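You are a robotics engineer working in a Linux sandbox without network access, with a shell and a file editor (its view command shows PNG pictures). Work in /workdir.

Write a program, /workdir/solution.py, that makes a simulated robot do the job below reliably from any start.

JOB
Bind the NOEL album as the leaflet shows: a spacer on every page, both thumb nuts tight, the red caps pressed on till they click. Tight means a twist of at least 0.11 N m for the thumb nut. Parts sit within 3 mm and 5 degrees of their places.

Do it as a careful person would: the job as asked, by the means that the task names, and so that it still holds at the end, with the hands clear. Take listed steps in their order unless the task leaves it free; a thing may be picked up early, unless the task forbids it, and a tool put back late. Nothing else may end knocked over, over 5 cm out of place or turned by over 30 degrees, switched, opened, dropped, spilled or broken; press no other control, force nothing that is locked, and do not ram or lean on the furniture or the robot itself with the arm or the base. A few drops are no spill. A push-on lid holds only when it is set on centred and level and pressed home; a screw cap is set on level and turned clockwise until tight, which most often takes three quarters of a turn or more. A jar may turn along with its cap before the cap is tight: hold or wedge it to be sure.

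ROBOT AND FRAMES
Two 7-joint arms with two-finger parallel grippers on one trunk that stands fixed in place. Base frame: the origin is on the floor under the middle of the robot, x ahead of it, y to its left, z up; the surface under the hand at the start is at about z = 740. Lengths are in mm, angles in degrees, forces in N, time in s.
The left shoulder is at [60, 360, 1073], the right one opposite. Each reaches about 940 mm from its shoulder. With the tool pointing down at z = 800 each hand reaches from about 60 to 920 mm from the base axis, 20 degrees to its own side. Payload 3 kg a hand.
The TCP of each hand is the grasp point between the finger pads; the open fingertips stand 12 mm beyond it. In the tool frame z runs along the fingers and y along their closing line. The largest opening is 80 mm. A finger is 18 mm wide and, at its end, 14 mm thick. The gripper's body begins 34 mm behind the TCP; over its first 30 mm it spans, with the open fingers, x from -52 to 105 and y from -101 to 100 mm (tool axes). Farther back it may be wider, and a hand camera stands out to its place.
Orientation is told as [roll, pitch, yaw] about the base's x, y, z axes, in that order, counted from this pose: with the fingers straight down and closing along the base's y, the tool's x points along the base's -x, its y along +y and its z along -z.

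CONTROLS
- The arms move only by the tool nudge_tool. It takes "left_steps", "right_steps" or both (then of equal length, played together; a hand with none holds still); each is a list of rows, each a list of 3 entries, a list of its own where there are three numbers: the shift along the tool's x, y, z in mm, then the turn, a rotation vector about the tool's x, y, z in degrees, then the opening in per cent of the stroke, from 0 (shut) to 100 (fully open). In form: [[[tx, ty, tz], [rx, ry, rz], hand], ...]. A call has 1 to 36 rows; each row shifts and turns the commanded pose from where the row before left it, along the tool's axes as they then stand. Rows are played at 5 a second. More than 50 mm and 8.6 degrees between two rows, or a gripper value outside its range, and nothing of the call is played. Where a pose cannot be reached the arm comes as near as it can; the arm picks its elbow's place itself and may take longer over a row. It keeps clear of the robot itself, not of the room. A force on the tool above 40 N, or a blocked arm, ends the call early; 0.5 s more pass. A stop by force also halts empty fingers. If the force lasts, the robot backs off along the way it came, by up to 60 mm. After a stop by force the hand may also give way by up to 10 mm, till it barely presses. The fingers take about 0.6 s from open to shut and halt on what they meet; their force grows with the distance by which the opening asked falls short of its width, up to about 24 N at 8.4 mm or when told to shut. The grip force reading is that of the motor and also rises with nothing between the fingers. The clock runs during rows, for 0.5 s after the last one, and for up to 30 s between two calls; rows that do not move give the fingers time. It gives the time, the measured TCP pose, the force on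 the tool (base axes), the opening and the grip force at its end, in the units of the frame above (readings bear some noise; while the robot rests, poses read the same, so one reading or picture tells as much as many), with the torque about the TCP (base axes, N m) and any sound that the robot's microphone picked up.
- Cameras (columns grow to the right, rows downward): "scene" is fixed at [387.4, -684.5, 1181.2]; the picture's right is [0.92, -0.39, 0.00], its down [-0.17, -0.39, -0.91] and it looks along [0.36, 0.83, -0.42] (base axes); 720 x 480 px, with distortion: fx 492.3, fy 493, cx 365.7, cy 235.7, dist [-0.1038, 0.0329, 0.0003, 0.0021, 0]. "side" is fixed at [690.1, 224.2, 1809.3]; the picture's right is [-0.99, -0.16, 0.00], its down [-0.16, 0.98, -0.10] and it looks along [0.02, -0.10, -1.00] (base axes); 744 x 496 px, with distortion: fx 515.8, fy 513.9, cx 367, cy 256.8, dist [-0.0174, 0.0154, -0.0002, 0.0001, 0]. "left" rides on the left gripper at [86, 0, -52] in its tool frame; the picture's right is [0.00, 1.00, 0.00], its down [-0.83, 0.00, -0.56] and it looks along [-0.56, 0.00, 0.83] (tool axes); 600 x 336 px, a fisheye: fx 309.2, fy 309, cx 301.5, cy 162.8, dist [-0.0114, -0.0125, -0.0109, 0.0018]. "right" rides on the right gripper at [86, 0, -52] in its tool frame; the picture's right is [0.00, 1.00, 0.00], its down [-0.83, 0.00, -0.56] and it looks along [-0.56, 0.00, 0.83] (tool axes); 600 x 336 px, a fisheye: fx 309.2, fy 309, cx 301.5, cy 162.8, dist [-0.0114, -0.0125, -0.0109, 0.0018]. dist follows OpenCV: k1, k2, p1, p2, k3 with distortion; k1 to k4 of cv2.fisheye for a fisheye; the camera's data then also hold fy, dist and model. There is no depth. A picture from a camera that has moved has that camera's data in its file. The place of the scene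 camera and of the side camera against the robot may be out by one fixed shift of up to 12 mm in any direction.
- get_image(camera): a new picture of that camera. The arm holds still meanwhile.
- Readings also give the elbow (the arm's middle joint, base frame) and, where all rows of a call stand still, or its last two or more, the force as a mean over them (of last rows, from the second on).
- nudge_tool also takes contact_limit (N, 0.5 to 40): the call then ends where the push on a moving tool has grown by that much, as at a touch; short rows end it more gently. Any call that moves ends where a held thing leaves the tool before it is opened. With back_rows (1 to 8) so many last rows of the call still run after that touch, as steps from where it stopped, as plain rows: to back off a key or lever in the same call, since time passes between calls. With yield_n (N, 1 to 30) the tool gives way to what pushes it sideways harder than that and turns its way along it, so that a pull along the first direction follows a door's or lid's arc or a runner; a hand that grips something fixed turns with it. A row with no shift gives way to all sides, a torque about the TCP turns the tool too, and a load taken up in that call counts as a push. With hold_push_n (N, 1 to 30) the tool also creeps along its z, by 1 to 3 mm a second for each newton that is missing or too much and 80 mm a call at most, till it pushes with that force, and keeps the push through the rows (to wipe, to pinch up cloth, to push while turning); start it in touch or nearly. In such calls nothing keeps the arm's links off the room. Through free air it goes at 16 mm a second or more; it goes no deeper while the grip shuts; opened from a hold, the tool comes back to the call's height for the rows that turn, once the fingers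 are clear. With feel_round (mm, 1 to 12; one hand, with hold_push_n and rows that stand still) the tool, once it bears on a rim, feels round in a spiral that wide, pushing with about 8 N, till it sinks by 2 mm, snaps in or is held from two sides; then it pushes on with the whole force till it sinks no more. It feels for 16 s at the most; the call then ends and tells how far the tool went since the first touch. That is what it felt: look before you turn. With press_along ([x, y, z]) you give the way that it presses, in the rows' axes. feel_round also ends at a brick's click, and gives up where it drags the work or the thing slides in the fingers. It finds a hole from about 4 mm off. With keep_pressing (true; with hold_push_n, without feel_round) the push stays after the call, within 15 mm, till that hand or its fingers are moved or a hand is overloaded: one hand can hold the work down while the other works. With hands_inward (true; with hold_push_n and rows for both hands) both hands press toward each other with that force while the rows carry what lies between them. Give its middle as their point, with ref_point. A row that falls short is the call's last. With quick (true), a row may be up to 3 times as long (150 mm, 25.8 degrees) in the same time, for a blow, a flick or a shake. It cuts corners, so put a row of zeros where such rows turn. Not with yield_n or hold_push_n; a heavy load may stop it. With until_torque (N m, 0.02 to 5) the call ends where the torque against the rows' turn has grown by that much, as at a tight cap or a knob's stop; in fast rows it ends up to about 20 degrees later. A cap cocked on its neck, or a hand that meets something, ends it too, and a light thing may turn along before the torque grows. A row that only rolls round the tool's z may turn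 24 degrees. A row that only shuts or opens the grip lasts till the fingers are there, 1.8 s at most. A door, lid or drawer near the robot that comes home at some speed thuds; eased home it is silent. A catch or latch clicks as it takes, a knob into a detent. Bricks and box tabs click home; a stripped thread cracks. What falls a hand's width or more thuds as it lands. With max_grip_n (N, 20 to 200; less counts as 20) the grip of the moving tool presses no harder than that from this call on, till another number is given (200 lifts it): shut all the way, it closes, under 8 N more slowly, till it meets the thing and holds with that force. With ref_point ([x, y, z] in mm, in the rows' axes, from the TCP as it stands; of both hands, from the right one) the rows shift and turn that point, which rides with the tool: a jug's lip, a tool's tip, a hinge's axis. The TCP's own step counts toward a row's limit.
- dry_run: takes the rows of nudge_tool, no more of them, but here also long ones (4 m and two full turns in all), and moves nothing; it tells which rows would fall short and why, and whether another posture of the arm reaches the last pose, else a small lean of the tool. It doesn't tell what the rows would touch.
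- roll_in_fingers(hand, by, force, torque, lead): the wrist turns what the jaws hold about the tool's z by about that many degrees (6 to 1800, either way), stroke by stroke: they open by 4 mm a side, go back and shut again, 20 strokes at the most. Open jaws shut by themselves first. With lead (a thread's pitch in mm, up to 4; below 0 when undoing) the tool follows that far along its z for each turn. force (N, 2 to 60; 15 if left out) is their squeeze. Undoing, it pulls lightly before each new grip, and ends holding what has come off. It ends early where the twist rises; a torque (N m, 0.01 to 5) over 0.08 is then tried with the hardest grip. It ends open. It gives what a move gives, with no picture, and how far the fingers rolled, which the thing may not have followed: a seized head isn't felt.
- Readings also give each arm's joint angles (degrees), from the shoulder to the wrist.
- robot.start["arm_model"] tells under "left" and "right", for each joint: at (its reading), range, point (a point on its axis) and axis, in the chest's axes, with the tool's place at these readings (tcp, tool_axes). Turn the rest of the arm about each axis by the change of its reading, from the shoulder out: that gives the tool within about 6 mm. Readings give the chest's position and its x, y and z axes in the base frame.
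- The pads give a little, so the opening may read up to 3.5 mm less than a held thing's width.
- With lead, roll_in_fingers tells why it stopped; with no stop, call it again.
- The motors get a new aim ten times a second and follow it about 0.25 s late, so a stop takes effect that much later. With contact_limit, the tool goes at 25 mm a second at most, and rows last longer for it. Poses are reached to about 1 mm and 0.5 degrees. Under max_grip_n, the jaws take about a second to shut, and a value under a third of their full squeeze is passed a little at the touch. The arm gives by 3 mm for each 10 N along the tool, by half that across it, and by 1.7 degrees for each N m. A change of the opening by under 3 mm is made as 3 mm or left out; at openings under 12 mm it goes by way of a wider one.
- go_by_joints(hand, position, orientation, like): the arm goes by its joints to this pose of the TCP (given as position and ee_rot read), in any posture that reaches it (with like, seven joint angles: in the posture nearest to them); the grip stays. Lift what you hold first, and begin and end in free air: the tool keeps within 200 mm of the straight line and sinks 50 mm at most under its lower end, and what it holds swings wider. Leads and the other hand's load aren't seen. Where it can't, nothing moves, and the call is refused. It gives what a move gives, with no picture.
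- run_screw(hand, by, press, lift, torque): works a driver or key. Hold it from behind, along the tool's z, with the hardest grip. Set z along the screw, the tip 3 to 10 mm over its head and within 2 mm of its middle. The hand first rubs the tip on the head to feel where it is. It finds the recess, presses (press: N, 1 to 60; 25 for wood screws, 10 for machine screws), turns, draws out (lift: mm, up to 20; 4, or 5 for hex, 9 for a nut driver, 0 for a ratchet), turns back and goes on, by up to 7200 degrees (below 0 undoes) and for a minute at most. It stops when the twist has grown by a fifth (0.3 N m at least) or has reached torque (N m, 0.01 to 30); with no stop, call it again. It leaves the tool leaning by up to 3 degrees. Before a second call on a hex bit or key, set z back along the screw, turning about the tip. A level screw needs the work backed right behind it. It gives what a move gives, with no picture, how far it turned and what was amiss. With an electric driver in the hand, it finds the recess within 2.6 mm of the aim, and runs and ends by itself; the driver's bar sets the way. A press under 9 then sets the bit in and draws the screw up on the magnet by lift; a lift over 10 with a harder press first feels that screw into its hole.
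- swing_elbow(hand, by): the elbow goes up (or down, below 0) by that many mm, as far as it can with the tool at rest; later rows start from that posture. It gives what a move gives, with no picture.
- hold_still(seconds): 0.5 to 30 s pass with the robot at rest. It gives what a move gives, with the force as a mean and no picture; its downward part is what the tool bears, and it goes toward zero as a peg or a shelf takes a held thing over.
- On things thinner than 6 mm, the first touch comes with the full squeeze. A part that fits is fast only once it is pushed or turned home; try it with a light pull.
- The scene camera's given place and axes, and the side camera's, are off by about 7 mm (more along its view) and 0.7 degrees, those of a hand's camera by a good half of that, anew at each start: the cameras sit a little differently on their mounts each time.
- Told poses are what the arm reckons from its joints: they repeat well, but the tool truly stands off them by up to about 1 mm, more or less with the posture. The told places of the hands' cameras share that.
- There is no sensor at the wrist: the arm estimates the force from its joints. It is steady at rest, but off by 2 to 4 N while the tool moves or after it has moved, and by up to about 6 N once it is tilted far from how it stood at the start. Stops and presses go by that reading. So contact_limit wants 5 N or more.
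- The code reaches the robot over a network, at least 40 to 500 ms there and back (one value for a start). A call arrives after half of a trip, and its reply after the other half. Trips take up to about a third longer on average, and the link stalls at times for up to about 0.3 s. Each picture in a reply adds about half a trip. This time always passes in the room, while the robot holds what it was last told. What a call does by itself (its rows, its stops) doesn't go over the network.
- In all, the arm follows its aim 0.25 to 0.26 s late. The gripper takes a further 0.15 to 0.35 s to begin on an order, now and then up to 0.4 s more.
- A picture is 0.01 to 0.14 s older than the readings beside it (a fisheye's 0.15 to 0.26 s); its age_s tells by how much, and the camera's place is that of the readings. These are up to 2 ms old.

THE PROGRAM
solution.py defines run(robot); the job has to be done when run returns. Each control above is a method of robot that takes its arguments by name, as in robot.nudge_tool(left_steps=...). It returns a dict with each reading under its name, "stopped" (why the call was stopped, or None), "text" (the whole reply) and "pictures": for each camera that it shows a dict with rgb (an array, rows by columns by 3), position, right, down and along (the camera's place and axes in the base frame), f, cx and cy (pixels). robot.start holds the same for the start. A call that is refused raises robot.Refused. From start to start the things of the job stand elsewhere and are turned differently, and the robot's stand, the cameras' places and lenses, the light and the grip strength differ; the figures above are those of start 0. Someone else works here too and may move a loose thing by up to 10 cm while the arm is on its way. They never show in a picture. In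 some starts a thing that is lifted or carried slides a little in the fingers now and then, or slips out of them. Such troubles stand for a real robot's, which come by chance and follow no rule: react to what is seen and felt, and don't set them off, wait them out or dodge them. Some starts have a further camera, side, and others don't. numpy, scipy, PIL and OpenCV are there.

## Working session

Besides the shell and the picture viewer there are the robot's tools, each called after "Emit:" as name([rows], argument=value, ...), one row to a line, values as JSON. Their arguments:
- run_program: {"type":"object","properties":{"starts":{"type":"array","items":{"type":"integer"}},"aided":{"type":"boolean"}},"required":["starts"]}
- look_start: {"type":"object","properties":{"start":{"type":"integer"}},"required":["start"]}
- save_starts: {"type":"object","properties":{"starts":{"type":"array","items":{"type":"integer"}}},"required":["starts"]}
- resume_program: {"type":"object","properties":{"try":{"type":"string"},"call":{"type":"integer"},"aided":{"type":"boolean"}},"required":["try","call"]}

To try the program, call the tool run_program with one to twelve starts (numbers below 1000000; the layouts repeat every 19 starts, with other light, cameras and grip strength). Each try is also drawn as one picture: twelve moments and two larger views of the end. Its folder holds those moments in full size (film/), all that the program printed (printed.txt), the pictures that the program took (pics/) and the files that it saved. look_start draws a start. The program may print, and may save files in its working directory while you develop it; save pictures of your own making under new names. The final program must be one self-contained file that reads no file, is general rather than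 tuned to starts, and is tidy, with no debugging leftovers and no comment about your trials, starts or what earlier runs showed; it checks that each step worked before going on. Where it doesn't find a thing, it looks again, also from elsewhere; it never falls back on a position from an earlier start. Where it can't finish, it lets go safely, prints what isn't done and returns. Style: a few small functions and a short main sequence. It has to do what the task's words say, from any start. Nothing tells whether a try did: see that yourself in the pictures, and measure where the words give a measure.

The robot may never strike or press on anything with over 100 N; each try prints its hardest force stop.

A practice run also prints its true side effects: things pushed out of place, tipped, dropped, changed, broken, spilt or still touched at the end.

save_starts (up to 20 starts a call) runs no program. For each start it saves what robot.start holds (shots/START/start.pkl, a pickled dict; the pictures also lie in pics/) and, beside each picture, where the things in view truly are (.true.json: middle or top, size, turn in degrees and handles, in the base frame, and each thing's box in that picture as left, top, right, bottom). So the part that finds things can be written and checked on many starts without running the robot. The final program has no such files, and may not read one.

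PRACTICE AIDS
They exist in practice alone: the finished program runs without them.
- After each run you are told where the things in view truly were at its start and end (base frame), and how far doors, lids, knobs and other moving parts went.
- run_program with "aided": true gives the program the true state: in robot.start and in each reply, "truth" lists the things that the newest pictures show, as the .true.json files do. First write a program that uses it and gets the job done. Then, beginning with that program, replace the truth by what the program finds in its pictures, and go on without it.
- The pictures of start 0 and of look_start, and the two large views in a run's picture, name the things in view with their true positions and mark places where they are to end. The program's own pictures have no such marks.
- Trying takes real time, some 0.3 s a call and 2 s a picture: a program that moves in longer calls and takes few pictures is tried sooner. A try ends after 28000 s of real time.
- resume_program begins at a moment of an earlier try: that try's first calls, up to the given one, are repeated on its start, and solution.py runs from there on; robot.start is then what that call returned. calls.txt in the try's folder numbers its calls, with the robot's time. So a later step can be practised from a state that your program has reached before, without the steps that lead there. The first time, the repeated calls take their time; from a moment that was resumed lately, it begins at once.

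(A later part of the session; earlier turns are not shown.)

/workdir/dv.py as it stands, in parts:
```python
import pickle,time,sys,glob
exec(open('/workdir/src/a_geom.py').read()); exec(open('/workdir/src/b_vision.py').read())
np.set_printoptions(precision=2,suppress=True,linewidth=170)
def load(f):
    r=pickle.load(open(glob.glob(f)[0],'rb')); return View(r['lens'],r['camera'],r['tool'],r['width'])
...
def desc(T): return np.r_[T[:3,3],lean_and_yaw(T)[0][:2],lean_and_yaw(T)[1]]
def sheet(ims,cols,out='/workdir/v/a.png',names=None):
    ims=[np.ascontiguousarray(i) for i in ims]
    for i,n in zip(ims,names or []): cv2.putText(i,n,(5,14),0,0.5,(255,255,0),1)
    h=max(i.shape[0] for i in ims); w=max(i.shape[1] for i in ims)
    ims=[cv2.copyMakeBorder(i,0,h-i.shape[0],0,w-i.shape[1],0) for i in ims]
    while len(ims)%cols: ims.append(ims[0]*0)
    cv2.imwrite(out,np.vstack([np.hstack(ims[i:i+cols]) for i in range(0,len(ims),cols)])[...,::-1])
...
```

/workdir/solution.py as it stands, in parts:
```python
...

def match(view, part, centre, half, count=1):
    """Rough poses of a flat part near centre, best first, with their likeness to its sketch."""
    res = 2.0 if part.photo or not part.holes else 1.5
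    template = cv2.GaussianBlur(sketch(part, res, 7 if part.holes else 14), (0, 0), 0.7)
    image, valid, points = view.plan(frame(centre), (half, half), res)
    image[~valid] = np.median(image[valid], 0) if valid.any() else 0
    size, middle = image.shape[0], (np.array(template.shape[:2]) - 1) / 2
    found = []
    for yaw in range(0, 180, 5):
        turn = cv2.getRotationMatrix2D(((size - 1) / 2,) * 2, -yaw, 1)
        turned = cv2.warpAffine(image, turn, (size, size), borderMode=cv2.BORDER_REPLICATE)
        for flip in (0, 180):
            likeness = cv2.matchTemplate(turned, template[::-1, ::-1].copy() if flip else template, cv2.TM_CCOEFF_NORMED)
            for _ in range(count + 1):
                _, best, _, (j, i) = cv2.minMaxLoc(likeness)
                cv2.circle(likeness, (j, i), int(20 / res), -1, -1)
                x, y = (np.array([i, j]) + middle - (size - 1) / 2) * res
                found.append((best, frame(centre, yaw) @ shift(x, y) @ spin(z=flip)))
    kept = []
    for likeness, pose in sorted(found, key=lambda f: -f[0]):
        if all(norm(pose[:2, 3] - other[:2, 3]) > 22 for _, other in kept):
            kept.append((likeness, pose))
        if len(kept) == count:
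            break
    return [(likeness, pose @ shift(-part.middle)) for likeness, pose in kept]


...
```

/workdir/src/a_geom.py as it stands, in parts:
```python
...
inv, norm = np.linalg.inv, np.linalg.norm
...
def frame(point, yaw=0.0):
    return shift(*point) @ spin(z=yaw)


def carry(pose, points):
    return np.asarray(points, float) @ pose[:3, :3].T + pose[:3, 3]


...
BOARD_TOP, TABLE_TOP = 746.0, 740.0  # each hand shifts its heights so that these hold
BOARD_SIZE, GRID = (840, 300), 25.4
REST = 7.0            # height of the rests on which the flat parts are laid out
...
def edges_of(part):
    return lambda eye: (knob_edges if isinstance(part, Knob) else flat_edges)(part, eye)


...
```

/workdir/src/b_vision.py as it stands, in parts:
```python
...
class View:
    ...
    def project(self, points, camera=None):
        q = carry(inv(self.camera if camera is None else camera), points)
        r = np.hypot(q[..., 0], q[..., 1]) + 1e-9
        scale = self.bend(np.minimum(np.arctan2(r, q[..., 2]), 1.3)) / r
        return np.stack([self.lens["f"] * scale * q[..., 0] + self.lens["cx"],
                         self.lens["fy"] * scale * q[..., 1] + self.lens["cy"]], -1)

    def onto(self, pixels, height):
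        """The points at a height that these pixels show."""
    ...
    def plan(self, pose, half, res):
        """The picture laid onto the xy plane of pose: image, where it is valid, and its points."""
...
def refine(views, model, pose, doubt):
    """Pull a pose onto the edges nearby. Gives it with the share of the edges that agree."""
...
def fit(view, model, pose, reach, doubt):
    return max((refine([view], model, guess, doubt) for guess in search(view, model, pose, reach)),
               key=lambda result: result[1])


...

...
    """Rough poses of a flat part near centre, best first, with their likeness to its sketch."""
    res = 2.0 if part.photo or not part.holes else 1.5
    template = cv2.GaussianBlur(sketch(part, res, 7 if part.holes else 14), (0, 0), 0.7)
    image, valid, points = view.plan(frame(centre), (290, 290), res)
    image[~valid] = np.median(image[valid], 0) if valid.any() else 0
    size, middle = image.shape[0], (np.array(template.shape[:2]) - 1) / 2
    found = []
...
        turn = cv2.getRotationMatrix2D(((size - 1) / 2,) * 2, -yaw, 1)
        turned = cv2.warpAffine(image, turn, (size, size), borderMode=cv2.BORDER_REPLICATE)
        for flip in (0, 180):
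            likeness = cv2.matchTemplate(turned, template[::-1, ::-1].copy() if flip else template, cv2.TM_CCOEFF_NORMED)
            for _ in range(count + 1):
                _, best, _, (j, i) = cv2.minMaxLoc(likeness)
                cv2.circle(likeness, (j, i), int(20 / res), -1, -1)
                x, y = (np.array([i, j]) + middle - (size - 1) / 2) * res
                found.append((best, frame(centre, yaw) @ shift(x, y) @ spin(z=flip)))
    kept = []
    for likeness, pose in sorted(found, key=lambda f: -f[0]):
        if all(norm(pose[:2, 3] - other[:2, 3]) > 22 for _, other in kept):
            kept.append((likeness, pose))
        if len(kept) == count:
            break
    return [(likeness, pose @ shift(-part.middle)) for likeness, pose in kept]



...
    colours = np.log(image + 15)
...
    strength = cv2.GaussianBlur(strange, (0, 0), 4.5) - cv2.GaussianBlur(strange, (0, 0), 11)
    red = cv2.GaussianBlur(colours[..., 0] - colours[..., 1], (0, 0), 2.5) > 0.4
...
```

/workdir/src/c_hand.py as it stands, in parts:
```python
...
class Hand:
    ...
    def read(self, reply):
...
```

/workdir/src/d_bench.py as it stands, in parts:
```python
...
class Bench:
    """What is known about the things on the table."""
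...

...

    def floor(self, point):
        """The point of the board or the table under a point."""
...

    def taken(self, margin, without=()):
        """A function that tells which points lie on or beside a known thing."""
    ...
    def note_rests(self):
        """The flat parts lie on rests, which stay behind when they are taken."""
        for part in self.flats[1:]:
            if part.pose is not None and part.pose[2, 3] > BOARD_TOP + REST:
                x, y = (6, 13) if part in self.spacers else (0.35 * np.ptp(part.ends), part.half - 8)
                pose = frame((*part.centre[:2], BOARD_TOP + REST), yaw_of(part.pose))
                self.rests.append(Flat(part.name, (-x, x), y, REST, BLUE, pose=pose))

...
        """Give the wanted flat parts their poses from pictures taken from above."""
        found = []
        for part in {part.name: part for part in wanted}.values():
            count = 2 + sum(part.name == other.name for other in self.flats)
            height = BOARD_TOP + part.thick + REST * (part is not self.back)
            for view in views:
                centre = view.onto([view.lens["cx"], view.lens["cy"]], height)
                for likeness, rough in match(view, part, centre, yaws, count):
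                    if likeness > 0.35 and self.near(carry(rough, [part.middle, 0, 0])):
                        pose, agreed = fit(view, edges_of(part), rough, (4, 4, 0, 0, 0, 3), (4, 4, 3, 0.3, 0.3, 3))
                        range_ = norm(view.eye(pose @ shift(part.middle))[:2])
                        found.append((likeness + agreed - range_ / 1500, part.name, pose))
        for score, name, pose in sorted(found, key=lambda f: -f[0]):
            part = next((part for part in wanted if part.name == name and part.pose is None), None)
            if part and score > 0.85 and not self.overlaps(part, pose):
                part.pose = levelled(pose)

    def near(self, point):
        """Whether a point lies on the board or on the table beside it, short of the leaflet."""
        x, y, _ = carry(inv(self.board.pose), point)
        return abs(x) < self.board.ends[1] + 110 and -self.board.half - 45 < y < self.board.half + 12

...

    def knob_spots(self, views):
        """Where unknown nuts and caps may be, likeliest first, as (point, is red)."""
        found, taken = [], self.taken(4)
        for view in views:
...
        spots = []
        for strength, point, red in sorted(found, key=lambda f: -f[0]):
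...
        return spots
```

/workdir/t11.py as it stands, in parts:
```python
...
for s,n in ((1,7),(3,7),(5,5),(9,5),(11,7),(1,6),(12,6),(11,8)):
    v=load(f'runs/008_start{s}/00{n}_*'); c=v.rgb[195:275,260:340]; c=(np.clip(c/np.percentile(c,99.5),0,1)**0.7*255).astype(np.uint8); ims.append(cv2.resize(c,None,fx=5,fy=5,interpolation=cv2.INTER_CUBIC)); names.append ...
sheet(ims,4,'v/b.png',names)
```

```bash
cd /workdir; python3 - <<'E'
s=open('src/b_vision.py').read()
a=s.index('def blobs')
s=s[:a]+'''def blobs(image, regions):
    """Small things that stand out from plain regions of a plan at 1 mm a cell: strength, cell, is red."""
    colours = np.log(image + 15)
    strange = np.zeros(image.shape[:2])
    for region in filter(np.any, regions):
        nearest = ndimage.distance_transform_edt(~region, return_distances=False, return_indices=True)
        plain = cv2.medianBlur(((colours[tuple(nearest)] - 2.5) * 80).astype(np.uint8), 45) / 80 + 2.506
        odd = cv2.GaussianBlur(colours, (0, 0), 1) - plain
        strange[region] = np.minimum(np.abs(odd.mean(2)) + 3 * odd.std(2), 0.3)[region]
    strength = cv2.GaussianBlur(strange, (0, 0), 4.5) - cv2.GaussianBlur(strange, (0, 0), 11)
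    red = cv2.GaussianBlur(colours[..., 0] - colours[..., 1], (0, 0), 2.5) > 0.4
    tops = (strength == ndimage.maximum_filter(strength, 17)) & (strength > 0.015)
    return zip(strength[tops], map(tuple, np.argwhere(tops)), red[tops])
'''
s=s.replace('def match(view, part, centre, half, count=1):','def match(view, part, centre, yaws, count):')
s=s.replace('view.plan(frame(centre), (half, half), res)','view.plan(frame(centre), (290, 290), res)')
s=s.replace('for yaw in range(0, 180, 5):','for yaw in yaws:')
open('src/b_vision.py','w').write(s)

s=open('src/d_bench.py').read()
s=s.replace('def find_flats(self, views, wanted):','def find_flats(self, views, wanted, yaws=range(0, 180, 5)):')
s=s.replace('match(view, part, centre, 290, count)','match(view, part, centre, yaws, count)')
s=s.replace('''    def floor(self, point):
        """The point of the board or the table under a point."""
        x, y, _ = carry(inv(self.board.pose), point)
        return np.r_[point[:2], BOARD_TOP if abs(x) < self.board.ends[1] and abs(y) < self.board.half else TABLE_TOP]
''','''    def inside(self, points):
        """How far points lie within the board's edge."""
        return (np.divide(BOARD_SIZE, 2) - np.abs(carry(inv(self.board.pose), points)[..., :2])).min(-1)

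    def floor(self, point):
        """The point of the board or the table under a point."""
        return np.r_[point[:2], BOARD_TOP if self.inside(point) > 0 else TABLE_TOP]
''')
a=s.index('    def knob_spots')
s=s[:a]+'''    def knob_spots(self, views):
        """Where unknown nuts and caps may be, likeliest first, as (point, is red)."""
        found, taken = [], self.taken(4)
        for view in views:
            centre = view.onto([view.lens["cx"], view.lens["cy"]], BOARD_TOP)
            image, valid, points = view.plan(frame(centre), (260, 300), 1.0)
            free = valid & ~taken(points) & ~taken(view.onto(view.project(points), BOARD_TOP + REST + 3))
            inside = self.inside(points)
            for strength, cell, red in blobs(image, [free & (inside > 3), free & (inside < -3)]):
                point = view.onto(view.project(points[cell]), self.floor(points[cell])[2] + 8)
                if self.near(point):
                    doubt = norm(point[:2] - centre[:2]) / 300 + max(0, -inside[cell] - 45) / 20
                    found.append((strength / (1 + doubt), self.floor(point), red))
        spots = []
        for strength, point, red in sorted(found, key=lambda f: -f[0]):
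            if all(norm(point[:2] - other[:2]) > 14 for other, _, _ in spots):
                spots.append((point, red, strength))
        return spots
'''
open('src/d_bench.py','w').write(s)
E
cat > t12.py <<'E'
from dv import *
exec(open('src/d_bench.py').read())
for s in (1,3,5,9,11,12):
    y0={3:135,5:-15}.get(s,35); t0=time.time()
    tr=pickle.load(open(f'runs/008_start{s}/truth.pkl','rb'))
    vs=[load(f'runs/008_start{s}/00{n}_*') for n in (1,2,3,4)]
    b=Bench(frame((759,y0-11,746),-90.1))
    pose,q=fit(vs[0],edges_of(b.board),b.board.pose,(21,21,0,0,0,0),(9,9,.2,.05,.05,.3))
    pose,q=refine(vs,edges_of(b.board),pose,(9,9,.2,.05,.05,.3)); b.board.pose=pose
    b.find_flats(vs,b.flats,[90]); b.note_rests()
    print(s,desc(pose),round(q,2),[p.name for p in b.flats if p.pose is None],round(time.time()-t0,1))
    for p,red,st in b.knob_spots(vs)[:7]:
        d=[norm(p[:2]-t['centre'][:2]) for t in tr]; k=int(np.argmin(d))
        print('   ',p.round(),int(red),round(st,3),(tr[k]['name'],round(float(d[k]),1)) if d[k]<12 else '')
E
python3 t12.py
```

```text
1 [750.07  35.33 744.6    0.08  -0.02 -90.09] 0.88 [] 5.6
    [714. -88. 746.] 0 0.122 ('thumb nut', 1.5)
    [ 687. -347.  746.] 0 0.108 ('thumb nut', 0.5)
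    [ 652. -368.  746.] 1 0.097 ('brad cap', 1.0)
    [ 591. -279.  740.] 1 0.097 ('brad cap', 2.3)
    [ 799. -327.  746.] 0 0.044 
    [835. 162. 746.] 0 0.043 
    [706. 260. 746.] 0 0.037 
3 [748.97 135.08 745.15  -0.05  -0.02 -89.81] 0.77 [] 5.1
    [ 704. -226.  746.] 1 0.124 ('brad cap', 1.6)
    [779.  -3. 746.] 0 0.109 ('thumb nut', 0.8)
    [ 587. -303.  740.] 1 0.086 ('brad cap', 3.5)
    [ 634. -302.  740.] 0 0.072 ('thumb nut', 3.8)
    [557. 462. 740.] 0 0.04 
    [708. 493. 746.] 0 0.039 
    [800. 520. 746.] 0 0.035 
5 [750.45 -15.52 745.21  -0.05  -0.05 -89.93] 0.91 [] 5.1
    [ 738. -409.  746.] 1 0.121 ('brad cap', 1.2)
    [ 699. -384.  746.] 0 0.112 ('thumb nut', 1.6)
    [ 698. -202.  746.] 1 0.103 ('brad cap', 2.9)
    [ 584. -325.  740.] 0 0.081 ('thumb nut', 9.7)
    [ 803. -382.  746.] 0 0.059 
    [833. 110. 746.] 0 0.042 
    [788. 110. 746.] 0 0.042 
9 [750.    36.15 745.27   0.     0.02 -89.86] 0.72 [] 5.9
    [743. -57. 746.] 0 0.135 ('thumb nut', 1.9)
    [ 729. -103.  746.] 1 0.123 ('brad cap', 2.2)
    [ 652. -355.  746.] 1 0.098 ('brad cap', 3.1)
    [ 618. -290.  746.] 0 0.097 ('thumb nut', 3.2)
    [792. 237. 746.] 0 0.047 
    [555. 526. 740.] 0 0.041 
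    [800. 420. 746.] 0 0.04 
11 [750.63  34.04 745.01  -0.03  -0.   -89.97] 0.87 [] 5.3
    [ 746. -107.  746.] 1 0.125 ('brad cap', 2.1)
    [ 783. -333.  746.] 1 0.108 ('brad cap', 1.4)
    [ 588. -309.  740.] 0 0.079 ('thumb nut', 10.3)
    [ 591. -378.  740.] 0 0.077 ('thumb nut', 5.6)
    [560. 277. 740.] 0 0.076 
    [558. 509. 740.] 0 0.057 
    [835. 161. 746.] 0 0.045 
12 [750.27  34.33 745.09  -0.06  -0.01 -89.86] 0.82 [] 5.3
    [734. -56. 746.] 0 0.131 ('thumb nut', 1.3)
    [ 817. -112.  746.] 1 0.111 ('brad cap', 0.1)
    [ 643. -307.  746.] 0 0.092 ('thumb nut', 0.7)
    [ 579. -391.  740.] 1 0.08 ('brad cap', 4.9)
    [557. 288. 740.] 0 0.08 
    [670. -18. 746.] 0 0.055 
    [557. 517. 740.] 0 0.053 
```

```bash
cd /workdir; cat > t13.py <<'E'
from dv import *
exec(open('src/d_bench.py').read())
ims=[]
for s,c in ((5,(590,-340)),(11,(590,-340)),(3,(610,-300))):
    y0={3:135,5:-15}.get(s,35)
    v=load(f'runs/008_start{s}/004_*')
    b=Bench(frame((750.4,y0-0.5,746),-90))
    image,valid,points=v.plan(frame((*c,746)),(60,80),1.0); inside=b.inside(points)
    colours=np.log(image+15); strange=np.zeros(image.shape[:2])
    for region in (valid&(inside>3),valid&(inside<-3)):
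        nearest = ndimage.distance_transform_edt(~region, return_distances=False, return_indices=True)
        plain = cv2.medianBlur(((colours[tuple(nearest)] - 2.5) * 80).astype(np.uint8), 45) / 80 + 2.506
        odd = cv2.GaussianBlur(colours, (0, 0), 1) - plain
        strange[region] = np.minimum(np.abs(odd.mean(2)) + 3 * odd.std(2), 0.3)[region]
    for im in (image,np.dstack([strange*800]*3)): ims.append(cv2.resize(im.clip(0,255).astype(np.uint8),None,fx=3,fy=3))
sheet([ims[i] for i in (0,2,4,1,3,5)],3)
E
python3 t13.py
```

```text
(no output)
```

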